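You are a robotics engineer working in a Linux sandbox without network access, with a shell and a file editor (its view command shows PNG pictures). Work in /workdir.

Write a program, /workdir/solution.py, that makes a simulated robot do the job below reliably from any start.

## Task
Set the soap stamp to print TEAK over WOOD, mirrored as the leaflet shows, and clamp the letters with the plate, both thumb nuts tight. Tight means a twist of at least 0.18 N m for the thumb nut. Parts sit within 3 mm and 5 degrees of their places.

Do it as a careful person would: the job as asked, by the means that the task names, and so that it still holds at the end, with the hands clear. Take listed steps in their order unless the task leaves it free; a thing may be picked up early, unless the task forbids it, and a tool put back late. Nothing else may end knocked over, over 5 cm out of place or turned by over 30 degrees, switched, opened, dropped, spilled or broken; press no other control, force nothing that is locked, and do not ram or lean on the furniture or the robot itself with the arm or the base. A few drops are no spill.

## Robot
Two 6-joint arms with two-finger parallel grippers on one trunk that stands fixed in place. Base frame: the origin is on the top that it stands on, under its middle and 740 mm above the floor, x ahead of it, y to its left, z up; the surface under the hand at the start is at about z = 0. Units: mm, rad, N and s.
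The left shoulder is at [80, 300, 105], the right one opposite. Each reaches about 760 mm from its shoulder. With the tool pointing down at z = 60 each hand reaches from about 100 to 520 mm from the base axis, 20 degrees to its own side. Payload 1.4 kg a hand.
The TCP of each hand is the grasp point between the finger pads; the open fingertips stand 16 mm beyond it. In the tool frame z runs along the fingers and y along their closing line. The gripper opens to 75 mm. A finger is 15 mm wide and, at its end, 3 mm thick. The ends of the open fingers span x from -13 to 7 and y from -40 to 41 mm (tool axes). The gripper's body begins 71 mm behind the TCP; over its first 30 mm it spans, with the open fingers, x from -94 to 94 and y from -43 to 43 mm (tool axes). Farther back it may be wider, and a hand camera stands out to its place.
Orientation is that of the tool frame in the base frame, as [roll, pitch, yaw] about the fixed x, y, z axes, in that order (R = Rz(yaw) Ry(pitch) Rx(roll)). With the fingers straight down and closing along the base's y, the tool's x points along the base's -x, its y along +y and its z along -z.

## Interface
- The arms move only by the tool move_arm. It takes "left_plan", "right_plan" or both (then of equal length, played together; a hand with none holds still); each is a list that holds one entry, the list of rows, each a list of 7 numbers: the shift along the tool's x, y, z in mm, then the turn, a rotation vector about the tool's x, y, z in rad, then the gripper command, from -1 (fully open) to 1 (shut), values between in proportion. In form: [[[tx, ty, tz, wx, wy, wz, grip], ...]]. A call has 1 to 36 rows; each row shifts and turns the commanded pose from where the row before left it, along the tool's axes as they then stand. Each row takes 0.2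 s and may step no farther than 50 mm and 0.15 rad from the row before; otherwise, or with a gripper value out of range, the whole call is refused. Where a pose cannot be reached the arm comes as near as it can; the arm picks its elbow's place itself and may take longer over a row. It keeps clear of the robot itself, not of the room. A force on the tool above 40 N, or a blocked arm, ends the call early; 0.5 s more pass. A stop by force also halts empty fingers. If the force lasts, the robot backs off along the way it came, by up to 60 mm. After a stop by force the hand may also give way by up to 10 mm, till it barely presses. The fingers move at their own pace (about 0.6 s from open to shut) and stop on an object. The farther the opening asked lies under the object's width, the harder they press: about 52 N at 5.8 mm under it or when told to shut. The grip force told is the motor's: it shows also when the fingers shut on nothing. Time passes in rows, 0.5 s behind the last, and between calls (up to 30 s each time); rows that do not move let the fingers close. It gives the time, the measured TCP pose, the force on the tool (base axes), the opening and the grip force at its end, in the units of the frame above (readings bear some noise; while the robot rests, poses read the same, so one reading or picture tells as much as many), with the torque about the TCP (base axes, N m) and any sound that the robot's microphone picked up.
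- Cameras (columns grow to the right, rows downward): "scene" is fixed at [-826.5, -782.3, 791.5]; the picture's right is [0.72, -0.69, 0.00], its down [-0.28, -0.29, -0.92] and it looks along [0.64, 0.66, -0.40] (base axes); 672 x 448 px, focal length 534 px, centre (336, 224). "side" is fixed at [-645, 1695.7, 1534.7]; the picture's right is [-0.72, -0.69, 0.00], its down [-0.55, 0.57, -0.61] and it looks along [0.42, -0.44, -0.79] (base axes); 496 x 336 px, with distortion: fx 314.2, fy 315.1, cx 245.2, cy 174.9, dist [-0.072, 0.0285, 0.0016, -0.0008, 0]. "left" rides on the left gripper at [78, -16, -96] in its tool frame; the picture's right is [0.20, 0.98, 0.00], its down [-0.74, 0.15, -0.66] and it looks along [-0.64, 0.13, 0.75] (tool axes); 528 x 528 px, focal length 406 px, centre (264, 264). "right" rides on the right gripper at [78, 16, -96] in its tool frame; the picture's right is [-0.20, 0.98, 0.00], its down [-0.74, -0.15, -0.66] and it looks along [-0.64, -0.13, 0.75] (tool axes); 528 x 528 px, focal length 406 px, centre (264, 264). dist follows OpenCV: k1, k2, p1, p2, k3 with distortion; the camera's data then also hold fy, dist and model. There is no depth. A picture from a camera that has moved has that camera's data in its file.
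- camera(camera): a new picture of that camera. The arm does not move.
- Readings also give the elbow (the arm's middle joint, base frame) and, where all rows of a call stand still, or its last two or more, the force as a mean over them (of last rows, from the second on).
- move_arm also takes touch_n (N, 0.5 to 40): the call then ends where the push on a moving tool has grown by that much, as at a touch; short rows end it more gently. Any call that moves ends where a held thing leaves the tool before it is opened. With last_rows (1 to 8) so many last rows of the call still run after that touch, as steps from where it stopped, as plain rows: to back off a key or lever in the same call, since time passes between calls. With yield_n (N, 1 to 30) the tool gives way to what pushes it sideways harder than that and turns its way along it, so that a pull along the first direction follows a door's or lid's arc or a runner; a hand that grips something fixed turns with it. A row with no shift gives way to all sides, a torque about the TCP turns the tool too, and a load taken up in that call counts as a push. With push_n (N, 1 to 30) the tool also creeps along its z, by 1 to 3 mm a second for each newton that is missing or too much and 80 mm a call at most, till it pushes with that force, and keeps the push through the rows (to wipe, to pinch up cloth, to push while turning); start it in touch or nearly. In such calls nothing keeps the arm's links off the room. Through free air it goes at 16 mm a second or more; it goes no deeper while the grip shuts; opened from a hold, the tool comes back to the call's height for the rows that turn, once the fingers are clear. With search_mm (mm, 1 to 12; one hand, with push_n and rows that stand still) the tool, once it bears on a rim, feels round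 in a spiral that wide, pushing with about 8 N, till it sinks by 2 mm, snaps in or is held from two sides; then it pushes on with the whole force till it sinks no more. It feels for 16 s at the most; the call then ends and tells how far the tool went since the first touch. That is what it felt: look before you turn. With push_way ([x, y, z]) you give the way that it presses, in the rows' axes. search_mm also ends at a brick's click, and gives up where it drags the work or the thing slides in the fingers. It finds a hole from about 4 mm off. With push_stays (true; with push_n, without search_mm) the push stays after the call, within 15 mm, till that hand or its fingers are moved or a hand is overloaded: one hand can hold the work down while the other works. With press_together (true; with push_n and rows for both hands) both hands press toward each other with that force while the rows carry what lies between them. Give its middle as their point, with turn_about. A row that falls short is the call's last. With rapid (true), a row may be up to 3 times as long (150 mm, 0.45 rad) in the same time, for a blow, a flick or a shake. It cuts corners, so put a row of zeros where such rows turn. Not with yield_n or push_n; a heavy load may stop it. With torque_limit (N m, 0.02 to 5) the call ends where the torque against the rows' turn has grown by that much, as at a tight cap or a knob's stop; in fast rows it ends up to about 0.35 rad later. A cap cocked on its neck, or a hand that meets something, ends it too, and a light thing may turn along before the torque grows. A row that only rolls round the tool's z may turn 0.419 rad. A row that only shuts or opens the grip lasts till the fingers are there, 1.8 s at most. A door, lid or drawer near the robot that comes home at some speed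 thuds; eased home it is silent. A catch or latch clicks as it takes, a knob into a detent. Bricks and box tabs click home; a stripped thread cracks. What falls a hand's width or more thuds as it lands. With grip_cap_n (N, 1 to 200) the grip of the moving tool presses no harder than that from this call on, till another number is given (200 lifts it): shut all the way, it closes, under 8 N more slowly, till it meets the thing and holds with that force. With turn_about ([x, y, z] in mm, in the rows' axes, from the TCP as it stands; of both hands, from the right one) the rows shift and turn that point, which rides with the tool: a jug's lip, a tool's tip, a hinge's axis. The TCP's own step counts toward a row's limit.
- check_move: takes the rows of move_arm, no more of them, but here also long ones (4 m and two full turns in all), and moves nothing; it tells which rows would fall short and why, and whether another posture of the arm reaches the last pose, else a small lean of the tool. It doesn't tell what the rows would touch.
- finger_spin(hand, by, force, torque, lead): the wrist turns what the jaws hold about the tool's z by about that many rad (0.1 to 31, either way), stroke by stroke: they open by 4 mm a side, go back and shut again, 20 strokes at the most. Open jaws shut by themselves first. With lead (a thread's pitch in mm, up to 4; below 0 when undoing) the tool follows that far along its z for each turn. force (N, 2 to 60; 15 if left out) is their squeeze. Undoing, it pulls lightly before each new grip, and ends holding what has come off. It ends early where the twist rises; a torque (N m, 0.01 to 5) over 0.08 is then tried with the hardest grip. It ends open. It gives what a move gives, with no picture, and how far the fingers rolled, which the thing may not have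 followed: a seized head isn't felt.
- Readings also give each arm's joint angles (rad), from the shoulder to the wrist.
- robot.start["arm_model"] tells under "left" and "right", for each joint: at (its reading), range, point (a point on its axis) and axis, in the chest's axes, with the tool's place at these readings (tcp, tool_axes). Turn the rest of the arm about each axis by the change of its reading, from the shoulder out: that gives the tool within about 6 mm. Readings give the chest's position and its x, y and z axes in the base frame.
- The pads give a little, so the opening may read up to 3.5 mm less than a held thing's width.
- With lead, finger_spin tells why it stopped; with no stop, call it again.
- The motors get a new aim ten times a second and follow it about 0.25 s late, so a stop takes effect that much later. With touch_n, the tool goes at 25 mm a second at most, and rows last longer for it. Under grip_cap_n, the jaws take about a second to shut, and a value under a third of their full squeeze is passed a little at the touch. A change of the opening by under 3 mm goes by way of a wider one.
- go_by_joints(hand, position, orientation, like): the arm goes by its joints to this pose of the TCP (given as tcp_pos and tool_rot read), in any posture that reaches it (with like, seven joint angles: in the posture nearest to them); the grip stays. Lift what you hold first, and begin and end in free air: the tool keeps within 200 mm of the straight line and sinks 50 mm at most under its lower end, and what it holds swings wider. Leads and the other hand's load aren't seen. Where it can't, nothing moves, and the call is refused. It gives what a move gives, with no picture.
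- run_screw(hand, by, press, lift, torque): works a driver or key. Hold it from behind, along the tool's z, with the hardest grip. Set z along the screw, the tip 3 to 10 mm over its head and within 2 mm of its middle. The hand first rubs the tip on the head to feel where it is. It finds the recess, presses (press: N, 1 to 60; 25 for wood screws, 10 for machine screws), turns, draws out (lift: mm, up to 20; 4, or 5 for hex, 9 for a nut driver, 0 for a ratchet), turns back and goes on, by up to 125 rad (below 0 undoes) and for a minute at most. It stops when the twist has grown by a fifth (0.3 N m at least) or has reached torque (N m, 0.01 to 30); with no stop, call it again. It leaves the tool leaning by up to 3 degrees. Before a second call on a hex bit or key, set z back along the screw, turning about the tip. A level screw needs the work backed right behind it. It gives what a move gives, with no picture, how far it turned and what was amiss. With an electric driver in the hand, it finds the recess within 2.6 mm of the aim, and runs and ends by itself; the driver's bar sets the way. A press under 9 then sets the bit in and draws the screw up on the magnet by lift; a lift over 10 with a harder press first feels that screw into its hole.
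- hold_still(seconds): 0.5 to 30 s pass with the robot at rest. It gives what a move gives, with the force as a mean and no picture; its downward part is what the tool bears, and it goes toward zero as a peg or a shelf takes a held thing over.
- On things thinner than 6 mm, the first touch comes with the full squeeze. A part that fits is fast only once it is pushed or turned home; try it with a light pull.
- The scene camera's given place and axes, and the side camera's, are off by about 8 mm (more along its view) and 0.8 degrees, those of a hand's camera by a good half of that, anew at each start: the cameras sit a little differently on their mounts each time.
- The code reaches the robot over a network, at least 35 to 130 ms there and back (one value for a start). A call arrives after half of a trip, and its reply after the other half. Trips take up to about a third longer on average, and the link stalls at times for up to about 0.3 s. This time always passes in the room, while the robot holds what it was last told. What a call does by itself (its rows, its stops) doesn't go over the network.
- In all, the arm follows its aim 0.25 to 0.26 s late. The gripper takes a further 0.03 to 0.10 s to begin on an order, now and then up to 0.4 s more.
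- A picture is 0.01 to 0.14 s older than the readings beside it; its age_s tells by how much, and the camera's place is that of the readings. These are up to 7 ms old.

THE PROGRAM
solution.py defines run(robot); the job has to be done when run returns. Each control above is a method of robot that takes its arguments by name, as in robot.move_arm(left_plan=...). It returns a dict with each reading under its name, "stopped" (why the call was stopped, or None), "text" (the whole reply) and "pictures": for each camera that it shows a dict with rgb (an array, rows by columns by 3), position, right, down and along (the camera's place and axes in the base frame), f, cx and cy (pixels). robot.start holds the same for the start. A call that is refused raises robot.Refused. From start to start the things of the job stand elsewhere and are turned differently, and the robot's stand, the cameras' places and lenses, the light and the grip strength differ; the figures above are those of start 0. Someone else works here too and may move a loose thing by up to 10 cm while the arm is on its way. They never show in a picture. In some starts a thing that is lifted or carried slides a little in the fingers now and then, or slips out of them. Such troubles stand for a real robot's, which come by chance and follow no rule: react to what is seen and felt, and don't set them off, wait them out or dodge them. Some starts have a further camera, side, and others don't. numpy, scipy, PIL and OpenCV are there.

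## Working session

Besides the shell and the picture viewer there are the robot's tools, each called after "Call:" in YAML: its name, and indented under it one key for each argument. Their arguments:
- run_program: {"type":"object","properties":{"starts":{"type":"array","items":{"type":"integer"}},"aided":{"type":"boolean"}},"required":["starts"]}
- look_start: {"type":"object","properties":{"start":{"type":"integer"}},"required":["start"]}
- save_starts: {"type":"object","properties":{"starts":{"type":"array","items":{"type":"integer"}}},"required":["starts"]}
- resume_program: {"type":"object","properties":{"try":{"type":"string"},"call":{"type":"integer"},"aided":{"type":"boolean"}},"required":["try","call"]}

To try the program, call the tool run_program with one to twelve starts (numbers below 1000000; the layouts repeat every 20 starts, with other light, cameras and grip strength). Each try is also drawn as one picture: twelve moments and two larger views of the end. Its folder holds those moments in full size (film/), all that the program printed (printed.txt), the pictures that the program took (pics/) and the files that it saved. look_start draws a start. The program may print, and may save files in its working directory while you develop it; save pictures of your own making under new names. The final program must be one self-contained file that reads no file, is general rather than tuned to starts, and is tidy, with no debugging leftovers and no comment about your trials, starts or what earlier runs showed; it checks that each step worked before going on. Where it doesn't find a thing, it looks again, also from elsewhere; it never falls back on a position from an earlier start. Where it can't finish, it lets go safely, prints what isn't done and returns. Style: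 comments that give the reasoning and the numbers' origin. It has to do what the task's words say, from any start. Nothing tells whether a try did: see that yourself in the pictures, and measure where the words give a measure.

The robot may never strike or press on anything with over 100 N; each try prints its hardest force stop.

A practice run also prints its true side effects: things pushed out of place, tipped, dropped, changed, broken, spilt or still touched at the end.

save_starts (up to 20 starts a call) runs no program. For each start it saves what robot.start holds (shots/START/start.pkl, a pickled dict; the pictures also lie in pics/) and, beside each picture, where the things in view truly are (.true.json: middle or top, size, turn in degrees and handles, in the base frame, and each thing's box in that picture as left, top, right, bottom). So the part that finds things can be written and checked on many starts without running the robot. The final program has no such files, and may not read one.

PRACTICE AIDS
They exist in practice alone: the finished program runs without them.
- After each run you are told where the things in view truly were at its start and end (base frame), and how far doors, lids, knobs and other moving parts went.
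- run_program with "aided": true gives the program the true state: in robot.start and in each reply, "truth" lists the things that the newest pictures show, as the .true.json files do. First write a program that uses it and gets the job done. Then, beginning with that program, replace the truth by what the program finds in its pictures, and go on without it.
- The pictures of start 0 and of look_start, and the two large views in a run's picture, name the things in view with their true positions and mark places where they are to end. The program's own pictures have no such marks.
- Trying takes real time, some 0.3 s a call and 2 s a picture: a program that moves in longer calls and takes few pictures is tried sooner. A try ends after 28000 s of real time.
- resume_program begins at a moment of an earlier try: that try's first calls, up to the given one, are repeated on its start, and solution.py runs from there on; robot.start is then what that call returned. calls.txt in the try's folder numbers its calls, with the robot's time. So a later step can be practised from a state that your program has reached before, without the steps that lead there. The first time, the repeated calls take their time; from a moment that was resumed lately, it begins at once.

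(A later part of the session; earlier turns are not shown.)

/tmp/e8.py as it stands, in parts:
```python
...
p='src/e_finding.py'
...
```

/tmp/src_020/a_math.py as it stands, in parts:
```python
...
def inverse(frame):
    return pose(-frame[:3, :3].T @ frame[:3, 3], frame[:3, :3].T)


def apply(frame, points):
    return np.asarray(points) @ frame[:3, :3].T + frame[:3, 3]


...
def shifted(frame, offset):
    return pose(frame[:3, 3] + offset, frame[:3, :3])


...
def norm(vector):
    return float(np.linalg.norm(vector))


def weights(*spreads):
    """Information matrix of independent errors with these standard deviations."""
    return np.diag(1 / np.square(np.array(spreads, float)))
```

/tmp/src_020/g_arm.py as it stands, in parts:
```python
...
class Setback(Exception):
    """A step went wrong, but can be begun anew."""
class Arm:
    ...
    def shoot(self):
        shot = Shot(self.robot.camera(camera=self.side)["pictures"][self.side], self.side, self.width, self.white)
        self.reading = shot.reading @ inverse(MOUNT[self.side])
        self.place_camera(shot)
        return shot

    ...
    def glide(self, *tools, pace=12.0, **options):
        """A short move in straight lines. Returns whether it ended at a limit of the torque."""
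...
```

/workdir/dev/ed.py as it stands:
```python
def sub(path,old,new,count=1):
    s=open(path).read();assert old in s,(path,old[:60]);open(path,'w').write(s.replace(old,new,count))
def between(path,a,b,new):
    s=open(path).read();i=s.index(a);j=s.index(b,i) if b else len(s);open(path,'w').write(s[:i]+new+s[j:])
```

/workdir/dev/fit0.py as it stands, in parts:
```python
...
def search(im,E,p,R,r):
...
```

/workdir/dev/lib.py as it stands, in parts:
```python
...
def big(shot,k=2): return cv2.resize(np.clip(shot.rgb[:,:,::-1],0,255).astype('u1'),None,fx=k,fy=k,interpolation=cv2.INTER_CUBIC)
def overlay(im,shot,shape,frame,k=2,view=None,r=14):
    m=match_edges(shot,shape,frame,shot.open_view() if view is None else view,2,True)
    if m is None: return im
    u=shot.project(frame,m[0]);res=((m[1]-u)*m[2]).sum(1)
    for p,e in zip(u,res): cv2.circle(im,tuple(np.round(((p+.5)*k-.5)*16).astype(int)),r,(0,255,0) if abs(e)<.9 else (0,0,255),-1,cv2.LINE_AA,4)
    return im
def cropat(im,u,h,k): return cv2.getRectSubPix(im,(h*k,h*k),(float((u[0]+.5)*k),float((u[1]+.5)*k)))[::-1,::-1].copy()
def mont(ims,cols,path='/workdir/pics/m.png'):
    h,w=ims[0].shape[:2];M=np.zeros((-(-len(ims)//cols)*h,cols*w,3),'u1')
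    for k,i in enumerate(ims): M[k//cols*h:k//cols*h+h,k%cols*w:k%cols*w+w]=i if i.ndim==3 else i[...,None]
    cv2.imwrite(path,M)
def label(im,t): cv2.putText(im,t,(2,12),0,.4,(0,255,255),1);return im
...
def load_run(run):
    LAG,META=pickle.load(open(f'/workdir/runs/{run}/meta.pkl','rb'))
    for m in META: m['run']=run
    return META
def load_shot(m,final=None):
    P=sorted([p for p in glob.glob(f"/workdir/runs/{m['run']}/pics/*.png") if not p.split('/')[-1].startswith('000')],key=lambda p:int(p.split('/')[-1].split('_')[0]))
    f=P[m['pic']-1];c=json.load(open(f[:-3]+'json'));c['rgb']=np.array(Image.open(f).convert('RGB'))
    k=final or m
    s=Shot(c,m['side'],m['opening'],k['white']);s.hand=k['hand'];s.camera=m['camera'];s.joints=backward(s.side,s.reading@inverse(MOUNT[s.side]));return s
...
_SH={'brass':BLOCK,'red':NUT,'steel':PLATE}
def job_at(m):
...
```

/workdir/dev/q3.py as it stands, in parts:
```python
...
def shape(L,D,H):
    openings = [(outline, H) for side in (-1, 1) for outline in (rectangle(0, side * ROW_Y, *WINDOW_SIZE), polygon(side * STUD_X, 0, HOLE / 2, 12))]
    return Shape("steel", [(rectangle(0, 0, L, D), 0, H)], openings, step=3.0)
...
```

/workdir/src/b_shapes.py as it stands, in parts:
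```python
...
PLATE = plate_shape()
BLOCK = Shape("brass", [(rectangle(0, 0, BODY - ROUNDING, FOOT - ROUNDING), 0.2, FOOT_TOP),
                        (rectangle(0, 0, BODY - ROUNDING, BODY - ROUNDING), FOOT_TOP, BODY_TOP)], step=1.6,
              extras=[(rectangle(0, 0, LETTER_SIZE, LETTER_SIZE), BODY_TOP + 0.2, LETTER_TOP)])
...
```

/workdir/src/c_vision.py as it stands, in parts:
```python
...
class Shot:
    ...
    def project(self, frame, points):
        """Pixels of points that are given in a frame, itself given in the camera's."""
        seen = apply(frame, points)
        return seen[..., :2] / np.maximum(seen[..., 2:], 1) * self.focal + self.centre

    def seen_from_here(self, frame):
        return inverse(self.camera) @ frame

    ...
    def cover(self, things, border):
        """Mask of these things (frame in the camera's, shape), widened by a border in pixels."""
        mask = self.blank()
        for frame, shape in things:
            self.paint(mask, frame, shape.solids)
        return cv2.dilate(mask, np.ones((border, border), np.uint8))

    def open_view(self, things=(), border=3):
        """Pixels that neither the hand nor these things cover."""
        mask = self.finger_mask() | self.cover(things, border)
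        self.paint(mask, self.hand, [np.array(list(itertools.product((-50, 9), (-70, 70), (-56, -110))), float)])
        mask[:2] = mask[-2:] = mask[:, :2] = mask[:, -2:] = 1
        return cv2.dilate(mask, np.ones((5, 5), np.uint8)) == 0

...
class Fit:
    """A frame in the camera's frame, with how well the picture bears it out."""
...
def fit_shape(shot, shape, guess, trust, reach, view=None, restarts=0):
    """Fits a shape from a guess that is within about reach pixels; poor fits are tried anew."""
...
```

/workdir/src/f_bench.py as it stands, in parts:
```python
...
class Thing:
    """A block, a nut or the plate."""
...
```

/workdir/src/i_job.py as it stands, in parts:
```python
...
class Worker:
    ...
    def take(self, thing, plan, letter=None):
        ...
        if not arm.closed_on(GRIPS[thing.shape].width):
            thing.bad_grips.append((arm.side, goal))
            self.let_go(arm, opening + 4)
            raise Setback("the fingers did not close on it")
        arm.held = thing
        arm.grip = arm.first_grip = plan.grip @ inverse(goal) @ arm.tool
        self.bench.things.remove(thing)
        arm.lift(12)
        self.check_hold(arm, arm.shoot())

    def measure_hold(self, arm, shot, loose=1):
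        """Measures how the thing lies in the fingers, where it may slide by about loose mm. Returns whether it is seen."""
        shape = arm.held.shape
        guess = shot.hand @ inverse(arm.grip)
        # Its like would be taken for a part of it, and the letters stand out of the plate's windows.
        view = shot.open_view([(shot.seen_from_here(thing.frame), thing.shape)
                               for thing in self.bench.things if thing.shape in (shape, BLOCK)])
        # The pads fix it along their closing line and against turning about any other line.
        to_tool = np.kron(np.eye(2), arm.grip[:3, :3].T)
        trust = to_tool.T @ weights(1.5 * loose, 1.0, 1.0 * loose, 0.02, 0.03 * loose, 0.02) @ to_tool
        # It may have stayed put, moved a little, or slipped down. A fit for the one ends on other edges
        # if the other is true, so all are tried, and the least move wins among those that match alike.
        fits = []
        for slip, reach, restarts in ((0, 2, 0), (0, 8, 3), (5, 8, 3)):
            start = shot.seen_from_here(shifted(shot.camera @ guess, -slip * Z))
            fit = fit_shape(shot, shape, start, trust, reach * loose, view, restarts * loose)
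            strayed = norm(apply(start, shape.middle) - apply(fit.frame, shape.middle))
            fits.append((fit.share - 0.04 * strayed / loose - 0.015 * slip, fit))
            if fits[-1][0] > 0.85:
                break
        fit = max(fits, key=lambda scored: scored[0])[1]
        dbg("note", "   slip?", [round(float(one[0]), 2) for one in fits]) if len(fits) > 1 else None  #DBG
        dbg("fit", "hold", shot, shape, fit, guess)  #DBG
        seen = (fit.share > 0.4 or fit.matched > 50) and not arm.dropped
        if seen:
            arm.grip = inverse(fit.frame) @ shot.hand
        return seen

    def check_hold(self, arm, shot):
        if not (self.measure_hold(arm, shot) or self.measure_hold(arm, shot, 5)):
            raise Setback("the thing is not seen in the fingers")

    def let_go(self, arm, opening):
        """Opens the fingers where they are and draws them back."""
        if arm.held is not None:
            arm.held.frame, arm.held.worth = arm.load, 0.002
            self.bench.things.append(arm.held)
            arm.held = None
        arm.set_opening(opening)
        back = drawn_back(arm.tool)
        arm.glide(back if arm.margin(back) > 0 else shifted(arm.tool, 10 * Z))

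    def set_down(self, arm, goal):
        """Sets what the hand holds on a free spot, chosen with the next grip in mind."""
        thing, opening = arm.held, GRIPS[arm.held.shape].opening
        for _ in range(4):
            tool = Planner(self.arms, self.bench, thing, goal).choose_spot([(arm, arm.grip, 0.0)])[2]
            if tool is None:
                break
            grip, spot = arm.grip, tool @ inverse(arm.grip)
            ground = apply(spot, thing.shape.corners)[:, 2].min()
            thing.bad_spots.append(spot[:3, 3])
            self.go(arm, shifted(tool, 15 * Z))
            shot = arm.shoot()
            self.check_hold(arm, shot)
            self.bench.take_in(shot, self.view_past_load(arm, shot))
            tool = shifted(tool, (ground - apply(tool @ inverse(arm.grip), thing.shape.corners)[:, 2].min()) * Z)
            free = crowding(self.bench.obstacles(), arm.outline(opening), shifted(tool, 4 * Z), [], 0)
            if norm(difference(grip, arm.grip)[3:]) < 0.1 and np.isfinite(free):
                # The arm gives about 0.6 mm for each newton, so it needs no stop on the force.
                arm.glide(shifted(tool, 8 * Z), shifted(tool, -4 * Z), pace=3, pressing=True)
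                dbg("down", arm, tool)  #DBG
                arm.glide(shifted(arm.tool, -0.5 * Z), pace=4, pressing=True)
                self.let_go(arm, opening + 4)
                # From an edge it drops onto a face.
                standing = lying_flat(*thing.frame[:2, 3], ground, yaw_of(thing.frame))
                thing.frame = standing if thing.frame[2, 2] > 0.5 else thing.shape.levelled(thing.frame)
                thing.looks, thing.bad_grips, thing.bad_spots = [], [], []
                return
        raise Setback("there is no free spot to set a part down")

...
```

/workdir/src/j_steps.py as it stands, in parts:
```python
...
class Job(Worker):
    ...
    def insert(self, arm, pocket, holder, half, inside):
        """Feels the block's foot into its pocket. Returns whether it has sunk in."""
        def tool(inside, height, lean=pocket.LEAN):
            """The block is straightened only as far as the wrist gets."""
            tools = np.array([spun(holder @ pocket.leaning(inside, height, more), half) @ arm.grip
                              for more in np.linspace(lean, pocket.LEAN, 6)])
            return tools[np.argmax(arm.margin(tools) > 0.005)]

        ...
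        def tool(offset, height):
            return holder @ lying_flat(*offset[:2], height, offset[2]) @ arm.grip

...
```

View /workdir/pics/m.png

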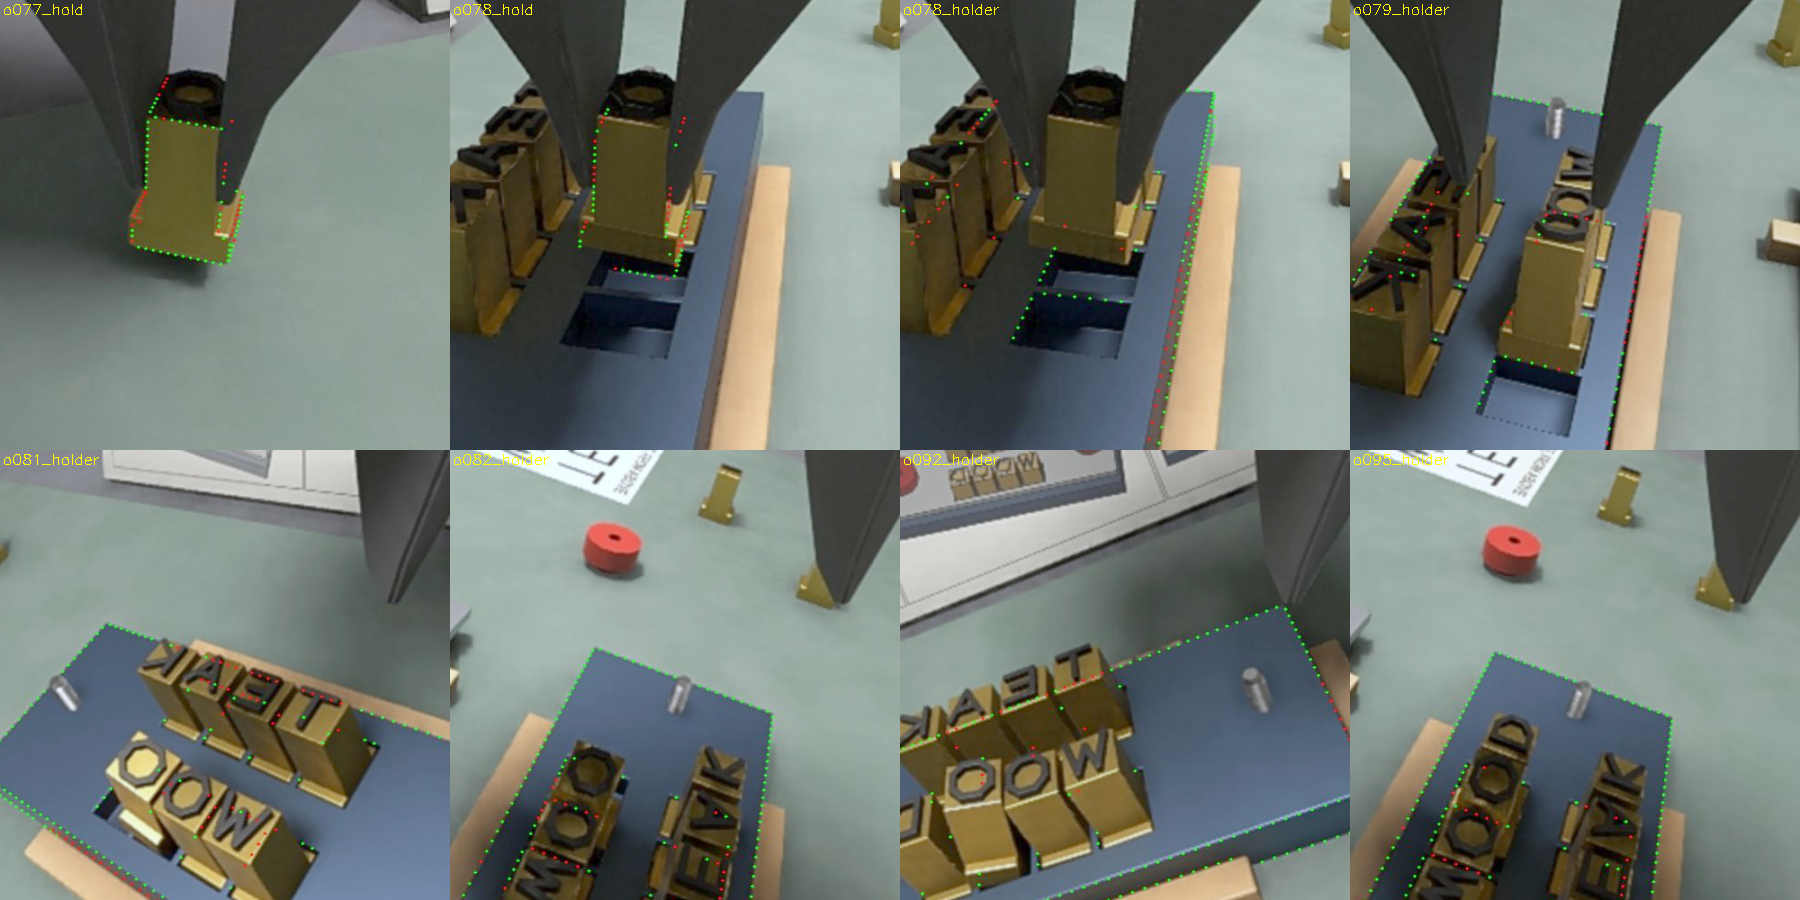

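```bash
cd /workdir && grep "p78 " runs/023_start100/log.txt | head -2; echo; cat > /tmp/s1.py <<'E'
import glob,re,numpy as np
np.set_printoptions(precision=2,suppress=True,linewidth=200)
S=[];rows=[]
for f in sorted(glob.glob('runs/02[23]_*/log.txt')):
    sl=None
    for l in open(f):
        m=re.search(r'slip\? (\[.*\])',l)
        if m: sl=eval(m[1])
        m=re.match(r'\[c(\d+) p(\d+).*fit hold ([\d.]+) (\d+) \[(.*?)\]',l)
        if m:
            if sl and len(sl)==3 and np.argmax(sl)==2: print(f[5:17],m[2],sl,m[3],m[4],m[5])
            sl=None
        m=re.search(r'letter (\w) ([\d.]+) ([\d.]+)',l)
        if m and '023_start100' not in f: S.append((float(m[2]),float(m[3]),m[1],f[5:17],l[:12]))
s=np.array([x[:2] for x in S]);print(len(s),np.histogram(s[:,0],[0,.3,.4,.5,.55,.6,.65,.7,.8,1])[0],((s[:,0]>.65)&(s[:,0]<s[:,1]-.04)).sum())
print([x for x in S if x[0]<.56])
E
python3 /tmp/s1.py; grep -h SETBACK runs/023_*/log.txt | sed 's/.*SETBACK//' | sort | uniq -c; grep SETBACK runs/023_*/log.txt | cut -c6-90
```

```text
[c260 p78 t569]    slip? [0.0, 0.0, 0.31]
[c260 p78 t569]   fit hold 0.44 11 [ 0.05 -0.39 -4.33] [ 0.15 -0.21  0.07]

023_start100 78 [0.0, 0.0, 0.31] 0.44 11  0.05 -0.39 -4.33
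023_start106 61 [0.58, 0.75, 0.76] 0.87 33 -1.03 -0.33 -4.33
023_start106 112 [0.63, 0.63, 0.8] 0.93 41 -0.41  1.2  -4.55
023_start109 28 [0.69, 0.7, 0.73] 0.84 38 -0.82 -0.8  -4.37
023_start113 33 [0.59, 0.61, 0.66] 0.84 74 -0.45 -1.45 -6.54
375 [  0   0   1   3   6   8  17  98 242] 4
[(0.53, 0.61, 'D', '022_start80/', '[c368 p103 t'), (0.52, 0.7, 'E', '022_start88/', '[c92 p35 t18'), (0.49, 0.68, 'E', '023_start107', '[c90 p34 t21'), (0.53, 0.57, 'O', '023_start114', '[c330 p99 t6')]
      1  it does not go into its pocket
      1  it has slid too far in the fingers
      2  it is not where it was
      6  it lies otherwise than it seemed to
      1  stopped in row 11 (right hand): the held thing left the tool; the commanded pose is now the measured one
      1  stopped in row 13 (left hand): the held thing left the tool; the commanded pose is now the measured one
      1  stopped in row 8 (left hand): the held thing left the tool; the commanded pose is now the measured one
      1  stopped in row 8 (right hand): the held thing left the tool; the commanded pose is now the measured one
      4  the arm does not get there
      1  there is no free way
023_start105/log.txt:[c217 p53 t536] SETBACK it does not go into its pocket
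023_start105/log.txt:[c296 p73 t683] SETBACK stopped in row 8 (right hand): the held 
023_start106/log.txt:[c80 p33 t179] SETBACK stopped in row 13 (left hand): the held t
023_start106/log.txt:[c96 p39 t214] SETBACK it lies otherwise than it seemed to
023_start106/log.txt:[c119 p47 t256] SETBACK it lies otherwise than it seemed to
023_start106/log.txt:[c126 p50 t274] SETBACK it is not where it was
023_start106/log.txt:[c129 p51 t288] SETBACK it lies otherwise than it seemed to
023_start106/log.txt:[c133 p53 t294] SETBACK it lies otherwise than it seemed to
023_start106/log.txt:[c135 p54 t296] SETBACK it lies otherwise than it seemed to
023_start106/log.txt:[c141 p57 t304] SETBACK it lies otherwise than it seemed to
023_start109/log.txt:[c108 p42 t265] SETBACK stopped in row 11 (right hand): the held
023_start109/log.txt:[c313 p97 t701] SETBACK the arm does not get there
023_start109/log.txt:[c314 p97 t706] SETBACK the arm does not get there
023_start109/log.txt:[c340 p104 t751] SETBACK the arm does not get there
023_start109/log.txt:[c341 p104 t756] SETBACK the arm does not get there
023_start113/log.txt:[c85 p33 t197] SETBACK it has slid too far in the fingers
023_start117/log.txt:[c110 p41 t229] SETBACK it is not where it was
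023_start119/log.txt:[c135 p47 t293] SETBACK stopped in row 8 (left hand): the held t
023_start119/log.txt:[c223 p73 t479] SETBACK there is no free way
```

```bash
cd /workdir && python3 - <<'E'
import sys;sys.path.insert(0,'dev')
from ed import *
between('src/i_job.py','''        # Its like would be taken for a part of it''','''    def let_go''','''        # Its like would be taken for a part of it, and the letters stand out of the plate's windows.
        view = shot.open_view([(shot.seen_from_here(thing.frame), thing.shape)
                               for thing in self.bench.things if thing.shape in (shape, BLOCK)])
        if shape is not PLATE:
            view |= shot.open_view() & (cv2.erode(shot.cover([(guess, shape)], 1), np.ones((7, 7), np.uint8)) > 0)
        # The pads fix it along their closing line and against turning about any other line.
        to_tool = np.kron(np.eye(2), arm.grip[:3, :3].T)
        trust = to_tool.T @ weights(1.5 * loose, 1.0, 1.0 * loose, 0.02, 0.03 * loose, 0.02) @ to_tool
        # It may have stayed put, moved a little, or slipped down. A fit for the one ends on other edges
        # if the other is true, so all are tried. The farther it has moved, the better it has to match.
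        best, best_score = None, 0
        for slip, reach, restarts in ((0, 2, 0), (0, 8, 3), (5, 8, 3)):
            start = shot.seen_from_here(shifted(shot.camera @ guess, -slip * Z))
            fit = fit_shape(shot, shape, start, trust, reach * loose, view, restarts * loose)
            strayed, moved = (norm(apply(frame, shape.middle) - apply(fit.frame, shape.middle)) for frame in (start, guess))
            score = fit.share - 0.04 * strayed / loose - 0.015 * slip
            credible = fit.matched > 50 or (fit.share > 0.4 if moved < 2.5 else fit.share > 0.6 and fit.matched > 18)
            dbg("fit", "hold%d%d" % (slip, reach), shot, shape, fit, guess) if not credible else None  #DBG
            if credible and score > best_score:
                best, best_score = fit, score
            if best_score > 0.85:
                break
        if best is not None:
            dbg("fit", "hold", shot, shape, best, guess)  #DBG
            arm.grip = inverse(best.frame) @ shot.hand
        return best is not None

    def check_hold(self, arm, shot, strictly=False):
        """Strictly, it is not enough that the fingers feel the thing."""
        if arm.dropped:
            raise Setback("it has slipped out of the fingers")
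        if not (self.measure_hold(arm, shot) or self.measure_hold(arm, shot, 5)) and strictly:
            raise Setback("it is not seen in the fingers")

''')
sub('src/j_steps.py','''        self.check_hold(arm, shot)
        if arm.slid''','''        self.check_hold(arm, shot, strictly=True)
        if arm.slid''')
sub('src/j_steps.py','''        self.check_hold(arm, arm.shoot())
        arm.glide(tool(offset, 29.5)''','''        self.check_hold(arm, arm.shoot(), strictly=True)
        arm.glide(tool(offset, 29.5)''')
E
cat > /tmp/h1.py <<'E'
NOTE=[]
def dbg(what,*a):
    if what=='fit' and a[0]=='hold': NOTE.append(a)
exec(open('/workdir/dev/lib.py').read())
import os,re
ims=[];n=0;D=[]
for run in sorted(os.path.basename(p) for p in glob.glob('runs/02[23]_*')):
    for m in load_run(run):
        if not m['held'] or m['held']=='steel' or m['opening']<6: continue
        j,a=job_at(m);a.held=Thing(_SH[m['held']],np.eye(4));a.grip=m['grip'];a.first_grip=a.grip;sh=a.held.shape
        s=load_shot(m);NOTE.clear();k=1
        if not j.measure_hold(a,s): k=5;j.measure_hold(a,s,5)
        n+=1;guess=s.hand@inverse(m['grip']);fit=NOTE[-1][3] if NOTE else Fit(guess,0,0,1)
        d=s.camera[:3,:3]@(apply(fit.frame,sh.middle)-apply(guess,sh.middle));D.append((norm(d),fit.share))
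        if norm(d)>2.5 or fit.share<.55 or k==5:
            print(run,m['pic'],m['held'],k,round(fit.share,2),fit.matched,d)
            im=overlay(big(s,2),s,sh,fit.frame,2,s.open_view());ims.append(label(cropat(im,s.project(fit.frame,sh.middle),110,2),run[9:]+' %d %.2f'%(m['pic'],fit.share)))
print(n,len(ims),np.percentile(D,[5,25,50,75,90,95],axis=0).T)
if ims: mont(ims[:48],8)
E
time python3 /tmp/h1.py
```

```text
022_start80 42 brass 1 0.84 43 [-3.22  1.11 -3.67]
022_start82 58 brass 1 0.86 67 [-1.17  2.15 -5.81]
022_start82 59 brass 1 0.89 70 [ 1.52  1.   -5.43]
022_start88 54 brass 1 0.9 47 [3.08 0.01 2.16]
022_start89 137 brass 1 0.83 44 [ 0.26  0.1  -5.45]
022_start89 138 brass 1 0.92 48 [ 1.52  1.93 -4.87]
022_start89 143 brass 1 0.96 51 [ 1.3   1.47 -4.73]
022_start90 83 brass 1 0.78 54 [ 0.36  1.41 -4.4 ]
022_start91 77 brass 5 0.75 15 [ 0.72 -1.28  0.76]
022_start94 35 brass 5 0.83 29 [ 1.31 -0.61  4.08]
022_start94 36 brass 1 0.44 21 [ 0.4   1.43 -0.3 ]
022_start94 37 brass 5 0.88 29 [-0.05 -6.26  0.66]
022_start94 38 brass 5 0.86 30 [ 0.35 -8.73  5.13]
023_start106 61 brass 1 0.87 33 [-0.18  0.67 -4.55]
023_start106 112 red 1 0.92 48 [-0.28 -1.15 -4.39]
023_start109 28 brass 1 0.84 38 [ 0.84  0.19 -4.38]
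023_start112 38 brass 1 0.42 34 [ 0.46 -0.34  0.5 ]
023_start113 33 brass 1 0.84 74 [-2.19 -0.49 -6.29]
023_start114 81 brass 1 0.75 39 [-2.38  0.54  1.03]
687 19 [[0.18 0.37 0.67 0.99 1.4  1.65]
 [0.67 0.78 0.84 0.9  0.95 0.96]]
real	1m8.342s
user	0m55.691s
sys	0m1.560s
```

View /workdir/pics/m.png

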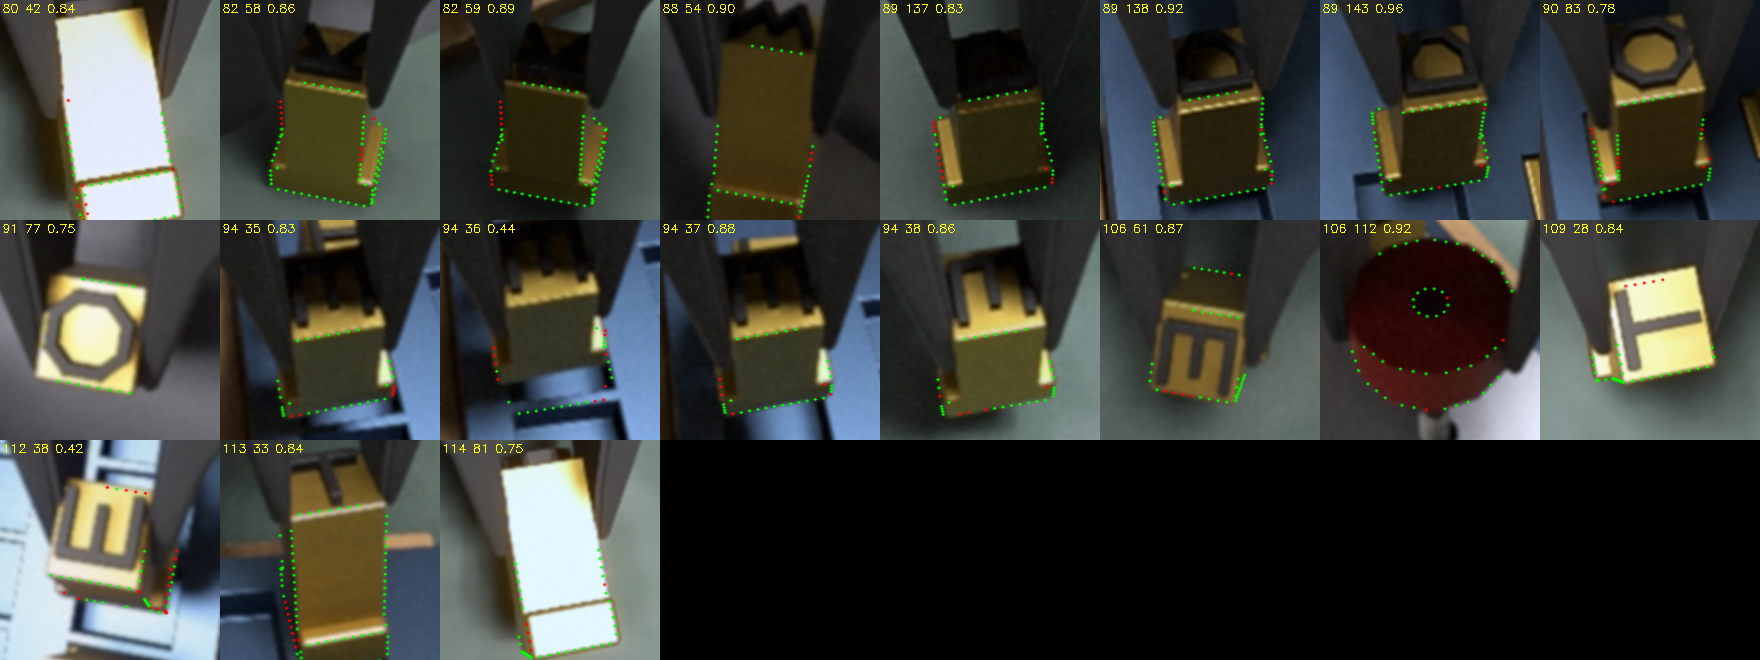

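```bash
cd /workdir; wc -l src/*; cat src/j_steps.py
```

```text
    89 src/a_math.py
   161 src/b_shapes.py
   255 src/c_vision.py
    45 src/d_kin.py
   239 src/e_finding.py
   272 src/f_bench.py
   240 src/g_arm.py
   250 src/h_plan.py
   359 src/i_job.py
   391 src/j_steps.py
  2301 total


# ----------------------------------------------------------------------------------------------
# The steps of the leaflet
# ----------------------------------------------------------------------------------------------

class Pocket:
    """A letter's place in the holder. All its frames are given in the holder's frame.

    The arms come to rest up to 1.5 mm off, but a pocket leaves 0.4 mm on each side of a foot. So
    a block goes in leaning: its lowest corner is put well inside the pocket, and slid into the
    pocket's corner. It leans away from the letters that are set, and by no more than lets the
    foot go all the way down.
    """

    LEAN = 7.5 * DEG
    # How far inside the corner is put: differently each time, as the same error would stop it again.
    INSIDES = np.array([(3, 3.8, 0), (3, 3.8, 0), (4, 5.3, 0), (2, 2.5, 0), (4, 3, 0), (2.5, 5.3, 0), (3, 3.8, 0)])

    def __init__(self, letter, x, y):
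        self.letter, self.seat = letter, pose((x, y, -POCKET_DEPTH))
        self.outwards = np.array([-1, np.sign(y), 0])
        self.corner = np.array([x, y, 0]) + self.outwards * np.r_[POCKET_SIZE, 0] / 2
        self.foot_corner = self.outwards * (BODY, FOOT, 0) / 2
        self.halves = [0, np.pi] if letter == "O" else [0]
        self.block = None

    def leaning(self, inside, height, lean=LEAN):
        """A block's frame with its lowest corner so far inside the pocket's corner, at that height."""
        return (pose(self.corner - inside * self.outwards + height * Z, turn(lean * np.cross(Z, self.outwards)))
                @ pose(-self.foot_corner))

    def shows_letter(self, shot, holder):
        """Whether the picture has the letter where it belongs; None if it can't tell.

        Seen from over 24 degrees aside, a block that has not sunk in shows its letter 3 mm off.
        There a letter matches by 0.55 at most, and in its right place by 0.7 or more.
        """
        frame = shot.seen_from_here(holder @ self.seat)
        scores = read_letter(shot, frame, shot.open_view())
        if not scores.any() or not np.cos(56 * DEG) < unit(inverse(frame)[:3, 3] - BODY_TOP * Z)[2] < np.cos(24 * DEG):
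            return None
        dbg("note", "   letter", self.letter, scores[LETTERS.index(self.letter), 0], scores.max())  #DBG
        return bool(scores[LETTERS.index(self.letter), 0] > max(0.65, scores.max() - 0.04))


class Guesses:
    """How far a part must lie from where it was seen to belong (x, y, yaw), learnt from each try."""

    def __init__(self, *spreads):
        draws = np.random.default_rng(0).normal(size=(3000, 3)) * 1.8
        self.offsets, self.odds = draws * spreads, np.exp(-np.sqrt(1 + (draws ** 2).sum(1)) * 1.5)

    def learn(self, offset, play, passed):
        near = np.exp(-0.5 * (((self.offsets - offset) / play) ** 2).sum(1))
        self.odds *= 0.02 + near if passed else 1 - 0.85 * near

    @property
    def best(self):
        return self.offsets[self.odds.argmax()]


class Job(Worker):
    """Each step takes the goal of its part first, and raises Setback unless it has checked its work."""

    def __init__(self, robot):
        super().__init__(robot)
        self.pockets = [Pocket(*slot) for slot in SLOTS]

    def see_holder(self, arm, shot):
        """The holder's frame as this picture has it, with the arm's present error in it; or None."""
        covering = [(shot.seen_from_here(thing.frame), thing.shape) for thing in self.bench.things]
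        covering += [(shot.hand @ inverse(arm.grip), arm.held.shape)] if arm.held else []
        guess = shot.seen_from_here(self.bench.holder)
        fit = fit_shape(shot, HOLDER, guess, weights(2, 2, 2, 0.012, 0.012, 0.012), 14, shot.open_view(covering), restarts=6)
        dbg("fit", "holder", shot, HOLDER, fit, guess)  #DBG
        return shot.camera @ fit.frame if fit.share > 0.55 and fit.matched > 24 else None

    def hover(self, arm, goal):
        """Brings the part over its goal. Returns which of the goal's frames, and the holder as seen from there."""
        choice = goal.costs(arm, self.bench.obstacles(), arm.grip[None])[1][0]
        self.go(arm, goal.ways[-1](goal.frames[choice] @ arm.grip))
        shot = arm.shoot()
        self.check_hold(arm, shot, strictly=True)
        if arm.slid:
            raise Setback("it has slid too far in the fingers")
        holder = self.see_holder(arm, shot)
        return choice, self.bench.holder if holder is None else holder

    def leave_in_place(self, arm, opening, frame):
        thing = arm.held
        arm.relax()
        self.let_go(arm, opening)
        thing.frame, thing.in_place = self.bench.holder @ frame, True
        return thing

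    def views_of_holder(self, point, first=None):
        """Pictures of a place on the holder from unlike poses, each with the holder's frame in it."""
        poses = []
        for arm in [first] * (first is not None) + [None] * 4:
            arm = arm or self.face(apply(self.bench.holder, point), poses, (32, 46))
            if arm is not None:
                shot = arm.shoot()
                holder = self.see_holder(arm, shot)
                if holder is not None:
                    yield shot, holder

    # The letters

    def letter_goal(self, pocket):
        holder = self.bench.holder
        # The block comes down beside its pocket, on the side where no letter stands yet.
        frame = holder @ pocket.leaning(0, -5)
        ways = [lambda tools: holder @ pocket.seat @ inverse(frame) @ tools,
                moved_by(holder[:3, :3] @ (pocket.outwards * (-2.7, -3.8, 0) + 4 * Z)), moved_by(15 * Z - 5 * holder[:3, 0])]
        return Goal([spun(frame, half) for half in pocket.halves], ways, BODY, BODY + 7, 26 * DEG)

    def set_letter(self, goal, pocket):
        if pocket.block is None:
            arm = self.fetch(BLOCK, goal, pocket.letter)
            for inside in pocket.INSIDES:
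                choice, holder = self.hover(arm, goal)
                if self.insert(arm, pocket, holder, pocket.halves[choice], inside):
                    break
                arm.lift(12)
            else:
                raise Setback("it does not go into its pocket")
            pocket.block = self.leave_in_place(arm, goal.opening, pocket.seat)
            arm.lift(30)
            self.check_letters([pocket], arm)
        if pocket.block is None:
            raise Setback("it does not stand right in its pocket")

    def insert(self, arm, pocket, holder, half, inside):
        """Feels the block's foot into its pocket. Returns whether it has sunk in."""

        def tool(inside, height, lean=pocket.LEAN):
            """The block is straightened only as far as the wrist gets."""
            tools = np.array([spun(holder @ pocket.leaning(inside, height, more), half) @ arm.grip
                              for more in np.linspace(lean, pocket.LEAN, 6)])
            return tools[np.argmax(arm.margin(tools) > 0.005)]

        def corner():
            return apply(inverse(holder) @ spun(arm.load, half), pocket.foot_corner)

        def tell(what):  #DBG
            dbg("note", "   ", what, (corner() - pocket.corner) * (-pocket.outwards + Z), "f", holder[:3, :3].T @ arm.force)  #DBG

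        arm.glide(tool(inside, 4), pace=5)
        tell("over")  #DBG
        # The sole meets the pocket's far rims when its corner is 2 mm deep.
        arm.glide(tool(inside, -6), pace=2.5, pressing=True)
        tell("touch")  #DBG
        touch = level = corner()[2]
        for beyond in (3.5, 5):
            # Pressed hard while it slides, the block would turn in the fingers, or stick short of the corner.
            arm.glide(tool(inside / 2, level - 0.2), tool(-beyond, level - 1.2), pace=1.5, pressing=True)
            tell("slid")  #DBG
            if arm.force[2] > 1:
                level += min(0.4 * arm.force[2], 1.5)       # the arm gives by 0.6 mm for each newton
                arm.glide(tool(-beyond, level - 1.2), pace=1, pressing=True)
                tell("eased")  #DBG
            arm.glide(tool(0.5 - beyond, level - 4), tool(-1, touch - 9, pocket.LEAN / 3), pace=1.5, pressing=True)
            tell("down")  #DBG
            # The floor lies 5 mm under a touch at the rims. A higher touch may have been one beside the pocket.
            if corner()[2] < max(touch - 3.5 - 0.2 * max(touch + 0.5, 0), -7):
                # Left leaning it could jam. The pocket's middle is 0.4 mm inside, and the arm trails.
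                arm.glide(tool(0.9, corner()[2] - 2.5, 0), pace=1.5, pressing=True)
                tell("straight")  #DBG
                return True
            arm.glide(tool(inside / 2, level + 0.5), pace=2, pressing=True)
        return False

    def check_letters(self, pockets, arm=None):
        """Looks till each letter is seen in its place. One that twice plainly isn't counts as loose again."""
        seen = set()
        for pocket in pockets:
            views, misses = self.views_of_holder(apply(pocket.seat, BODY_TOP * Z), arm), 0
            while pocket not in seen and (view := next(views, None)):
                verdicts = {other: other.shows_letter(*view) for other in pockets if other not in seen}
                seen.update(filter(verdicts.get, verdicts))
                misses += verdicts[pocket] is False
            if pocket not in seen and misses > 1:
                block, pocket.block = pocket.block, None
                block.in_place, block.worth, block.looks, block.bad_grips = False, 0.0, [], []
                block.votes *= 0.9 * SURE / max(block.lead, SURE)       # it is to be read anew
                self.bench.search_anew(block.middle)

    # The plate

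    def plate_goal(self):
        # The fingertips stand 2.5 mm under the plate, and so meet the holder first.
        return Goal([spun(shifted(self.bench.holder, 5 * Z), half) for half in (0, np.pi)], [moved_by(35 * Z)],
                    PLATE_SIZE[1], PLATE_SIZE[1] + 8, 20 * DEG)

    def set_plate(self, goal):
        plate = self.seek(PLATE)
        plan = self.plan_for(plate, goal)
        arm, grip = plan.arm, plan.grip
        # The plate will hide the holder. So the hand first looks at it from where it is to come back to.
        half = (0, np.pi)[arm.margin(np.array(goal.frames) @ grip).argmax()]
        self.go(arm, arm.tool_at(arm.raised(arm.joints_for(spun(self.bench.holder, half) @ grip), arm.outline(), 90)[-1]))
        arm.set_opening(FULL_OPENING)
        holder = self.see_holder(arm, arm.shoot())
        holder = spun(self.bench.holder if holder is None else holder, half)
        self.take(plate, plan)
        self.go(arm, shifted(holder, 36 * Z) @ arm.grip)
        self.feel_down(arm, lying_flat(*holder[:3, 3], yaw_of(holder)))
        self.leave_in_place(arm, goal.opening, pose(PLATE_SEAT * Z))
        arm.lift(40)
        for shot, holder in self.views_of_holder(np.zeros(3), arm):
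            seat = shot.seen_from_here(shifted(holder, PLATE_SEAT * Z))
            view = shot.open_view([(shot.seen_from_here(thing.frame), BLOCK) for thing in self.bench.all(BLOCK)])
            fit = fit_shape(shot, PLATE, seat, weights(1, 1, 4, 0.03, 0.03, 0.01), 8, view, restarts=4)
            dbg("fit", "seated", shot, PLATE, fit, seat)  #DBG
            # Caught on a stud or on the letters, an end of it would be 14 mm higher.
            if fit.share > 0.55 and np.abs(apply(inverse(seat) @ fit.frame, PLATE.corners) - PLATE.corners).max() < 6:
                return
        plate.in_place = False
        raise Setback("it does not lie flat on the letters' feet")

    def feel_down(self, arm, holder):
        """Lowers the plate over the letters and then the studs, by steps of 3 mm: about 6 N at most.

        Where it doesn't sink, it is lifted a little and tried at the likeliest place that is left.
        """
        guesses, passed, offset = Guesses(0.8, 0.8, 0.25 * DEG), False, np.zeros(3)
        over_letters, over_studs = np.array([1.2, 0.65, 0.8 * DEG]), np.array([0.55, 0.55, 0.35 * DEG])

        def measure():
            there = inverse(holder) @ arm.load
            return np.r_[there[:2, 3], yaw_of(there)], there[2, 3] + abs(there[2, 0]) * STUD_X

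        def tool(offset, height):
            return holder @ lying_flat(*offset[:2], height, offset[2]) @ arm.grip

        self.check_hold(arm, arm.shoot(), strictly=True)
        arm.glide(tool(offset, 29.5), pace=3)
        for _ in range(60):
            _, before = measure()
            arm.glide(tool(offset, apply(inverse(holder), arm.load[:3, 3])[2] - 3), pace=2, pressing=True)
            if before < STUD_TOP + 3:       # where only one end bears, the plate tips in the fingers
                self.measure_hold(arm, arm.shoot())
            at, height = measure()
            dbg("note", "   feel", at * (1, 1, 1 / DEG), height, "f", holder[:3, :3].T @ arm.force)  #DBG
            if height < 8:
                arm.glide(tool(at, 2), pace=2, pressing=True)
                return
            if not passed and height < 21:
                passed = True
                guesses.learn(at, over_letters, True)
                offset = guesses.best
            if before - height < 1.2:
                guesses.learn(at, over_studs if passed else over_letters, False)
                offset = guesses.best
                arm.glide(tool(at, height + 1.8), tool(offset, height + 1.8), tool(offset, height + 0.8), pace=2, pressing=True)
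        arm.glide(tool(at, 36), pace=3)
        raise Setback("it does not go down over the letters and studs")

    # The thumb nuts

    def nut_goal(self, side):
        top = self.bench.holder @ pose((side * STUD_X, 0, STUD_TOP))
        # Only from beyond the holder's end does the camera see that end past the plate.
        return Goal([spun(top, flat * FLAT) for flat in range(12)], [moved_by(22 * Z)], NUT_WIDTH, NUT_OPENING,
                    4 * DEG, camera_side=side * self.bench.holder[:3, 0])

    def set_nut(self, goal, side):
        arm = self.fetch(NUT, goal)
        for spread in (0.6, 0.9, 1.3):
            choice, holder = self.hover(arm, goal)
            top = lying_flat(*apply(holder, (side * STUD_X, 0, STUD_TOP)), yaw_of(goal.frames[choice]))
            if self.find_stud(arm, top, Guesses(spread, spread, 0)):
                break
            arm.lift(10)
        else:
            raise Setback("it does not find the stud")
        turned = self.wind(arm, NUT_TURNS * 1.5)
        # Tight over 2.5 mm too early, it is cocked on the thread; never tight, it has not taken hold.
        if not NUT_TURNS - 5 * np.pi < turned < NUT_TURNS * 1.5:
            self.wind(arm, -min(turned, NUT_TURNS) - np.pi)
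            arm.lift(12)
            raise Setback("it does not run down the thread")
        self.leave_in_place(arm, NUT_OPENING, pose((side * STUD_X, 0, PLATE_SEAT + PLATE_SIZE[2])))

    @staticmethod
    def find_stud(arm, top, guesses):
        """Taps the nut on the stud's end till it sinks on, which is by 2 mm. Dragged, it would turn in the fingers."""

        def tap(offset, depth):
            here = apply(inverse(top), arm.load[:3, 3])
            clear = max(here[2], depth + 6)
            arm.glide(*[top @ pose(point) @ arm.grip for point in ((*here[:2], clear), (*offset, clear))], pace=3)
            arm.glide(top @ pose((*offset, depth)) @ arm.grip, pace=2, pressing=True)
            return apply(inverse(top), arm.load[:3, 3])

        # Well off the middle the collar surely lands on the stud, which tells the height of its end.
        touches = [tap((4.5, 0), -4.5)[2]]
        for _ in range(22):
            at = tap(guesses.best[:2], max(touches[-3:]) - 3.6)
            dbg("note", "   stud", touches[-1], at, "f", arm.force)  #DBG
            if at[2] < np.median(touches[-3:]) - 1.25:
                return True
            touches.append(at[2])
            guesses.learn(np.r_[at[:2], 0], np.array([0.5, 0.5, 1]), False)
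        return False

    def wind(self, arm, angle):
        """Turns the nut stroke by stroke, by that angle (clockwise) or till it is tight. Returns how far."""
        axis, start, sense = arm.load[:3, 3], arm.tool, np.sign(angle)

        def tool(spin, sink=0.0):
            return shifted(turn_about(axis, -sense * spin * Z) @ start, -sink * Z)

        def stroke(end, pressed, **options):
            sink = sense * min(turned, NUT_TURNS) * THREAD / (2 * np.pi) + pressed
            spins = np.linspace(at, end, 2 + int(abs(end - at) / 0.1))[1:]
            return arm.glide(*[tool(spin, sink) for spin in spins], **options)

        # A stroke goes as far round as the wrist gets, and ends where the fingers will meet two flats again.
        room, points = self.bench.obstacles(), hand_points(NUT_OPENING)
        first, last = (way * FLAT * len(list(itertools.takewhile(
            lambda there: np.isfinite(strain(arm, there, []) + crowding(room, points, there, [], 0)),
            [tool(way * flats * FLAT) for flats in range(1, 8)]))) for way in (-1, 1))
        at, turned = 0.0, 0.0
        for _ in range(130):
            if at > last - 0.05:
                arm.set_opening(NUT_OPENING)
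                stroke(first, 0, pace=42, torque_limit=2)
                arm.set_opening(0)
                at = first
                if not arm.closed_on(NUT_WIDTH):
                    arm.held = None
                    self.let_go(arm, NUT_OPENING)
                    self.bench.search_anew(axis)
                    raise Setback("the nut has fallen off the stud")
            # Till the thread has taken hold, the nut is pressed down. The hand stops a quarter of a
            # second late, so the last turn is made slowly.
            slow = sense > 0 and turned > NUT_TURNS - 0.9
            end = last if slow or sense < 0 else min(last, at + NUT_TURNS - 0.6 - turned)
            stopped = stroke(end, 2 * (sense > 0 and turned < 5), pace=18 if slow else 42, pressing=True,
                             torque_limit=TIGHT if sense > 0 else 1.5)
            tight = stopped and sense > 0 and self.stands_twist(arm)
            now = min(np.linspace(at, end, 300), key=lambda spin: norm(difference(tool(spin), arm.tool)[3:]))
            at, turned = now, turned + now - at
            dbg("note", "   stroke", turned, stopped, arm.width, arm.torque)  #DBG
            if tight or turned > abs(angle):
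                return turned
        raise Failure("a thumb nut does not turn")

    @staticmethod
    def stands_twist(arm):
        """Whether the nut holds the wrist back by 2 degrees, which takes 0.24 N m. Turning freely it trails by under 1."""
        arm.aim = arm.reading       # after a stop on the torque, that is the command
        arm.send([[0, 0, 0, 0, 0, DEG, arm.order]] * 4 + [[0] * 6 + [arm.order]] * 2, pressing=True)
        dbg("note", "   twist", difference(arm.reading, arm.aim) * (1, 1, 1, 57.3, 57.3, 57.3), arm.torque, arm.force, arm.width)  #DBG
        return difference(arm.reading, arm.aim)[5] > 2 * DEG

    # The whole

    def steps(self):
        """Yields what is to be done next, as its name, method, goal and further arguments."""
        for _ in range(3):
            for pocket in self.pockets:
                if pocket.block is None:
                    yield f"letter {pocket.letter}", self.set_letter, self.letter_goal(pocket), pocket
            dbg("state", self, "letters")  #DBG
            self.check_letters(self.pockets)
            if all(pocket.block for pocket in self.pockets):
                break
        else:
            raise Failure("the letters do not stay in their pockets")
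        yield "plate", self.set_plate, self.plate_goal()
        dbg("state", self, "plate")  #DBG
        for side in (-1, 1):
            yield "thumb nut", self.set_nut, self.nut_goal(side), side


def run(robot):
    job = Job(robot)
    undone = [f"letter {letter}" for letter, _, _ in SLOTS] + ["plate", "thumb nut", "thumb nut"]
    try:
        job.survey()
        dbg("state", job, "survey")  #DBG
        for name, *step in job.steps():
            job.persist(*step)
            if name in undone:
                undone.remove(name)
    except (Failure, Setback) as trouble:
        print(f"Stopped, as {trouble}. Not done: {', '.join(undone)}.")
    job.withdraw()
```

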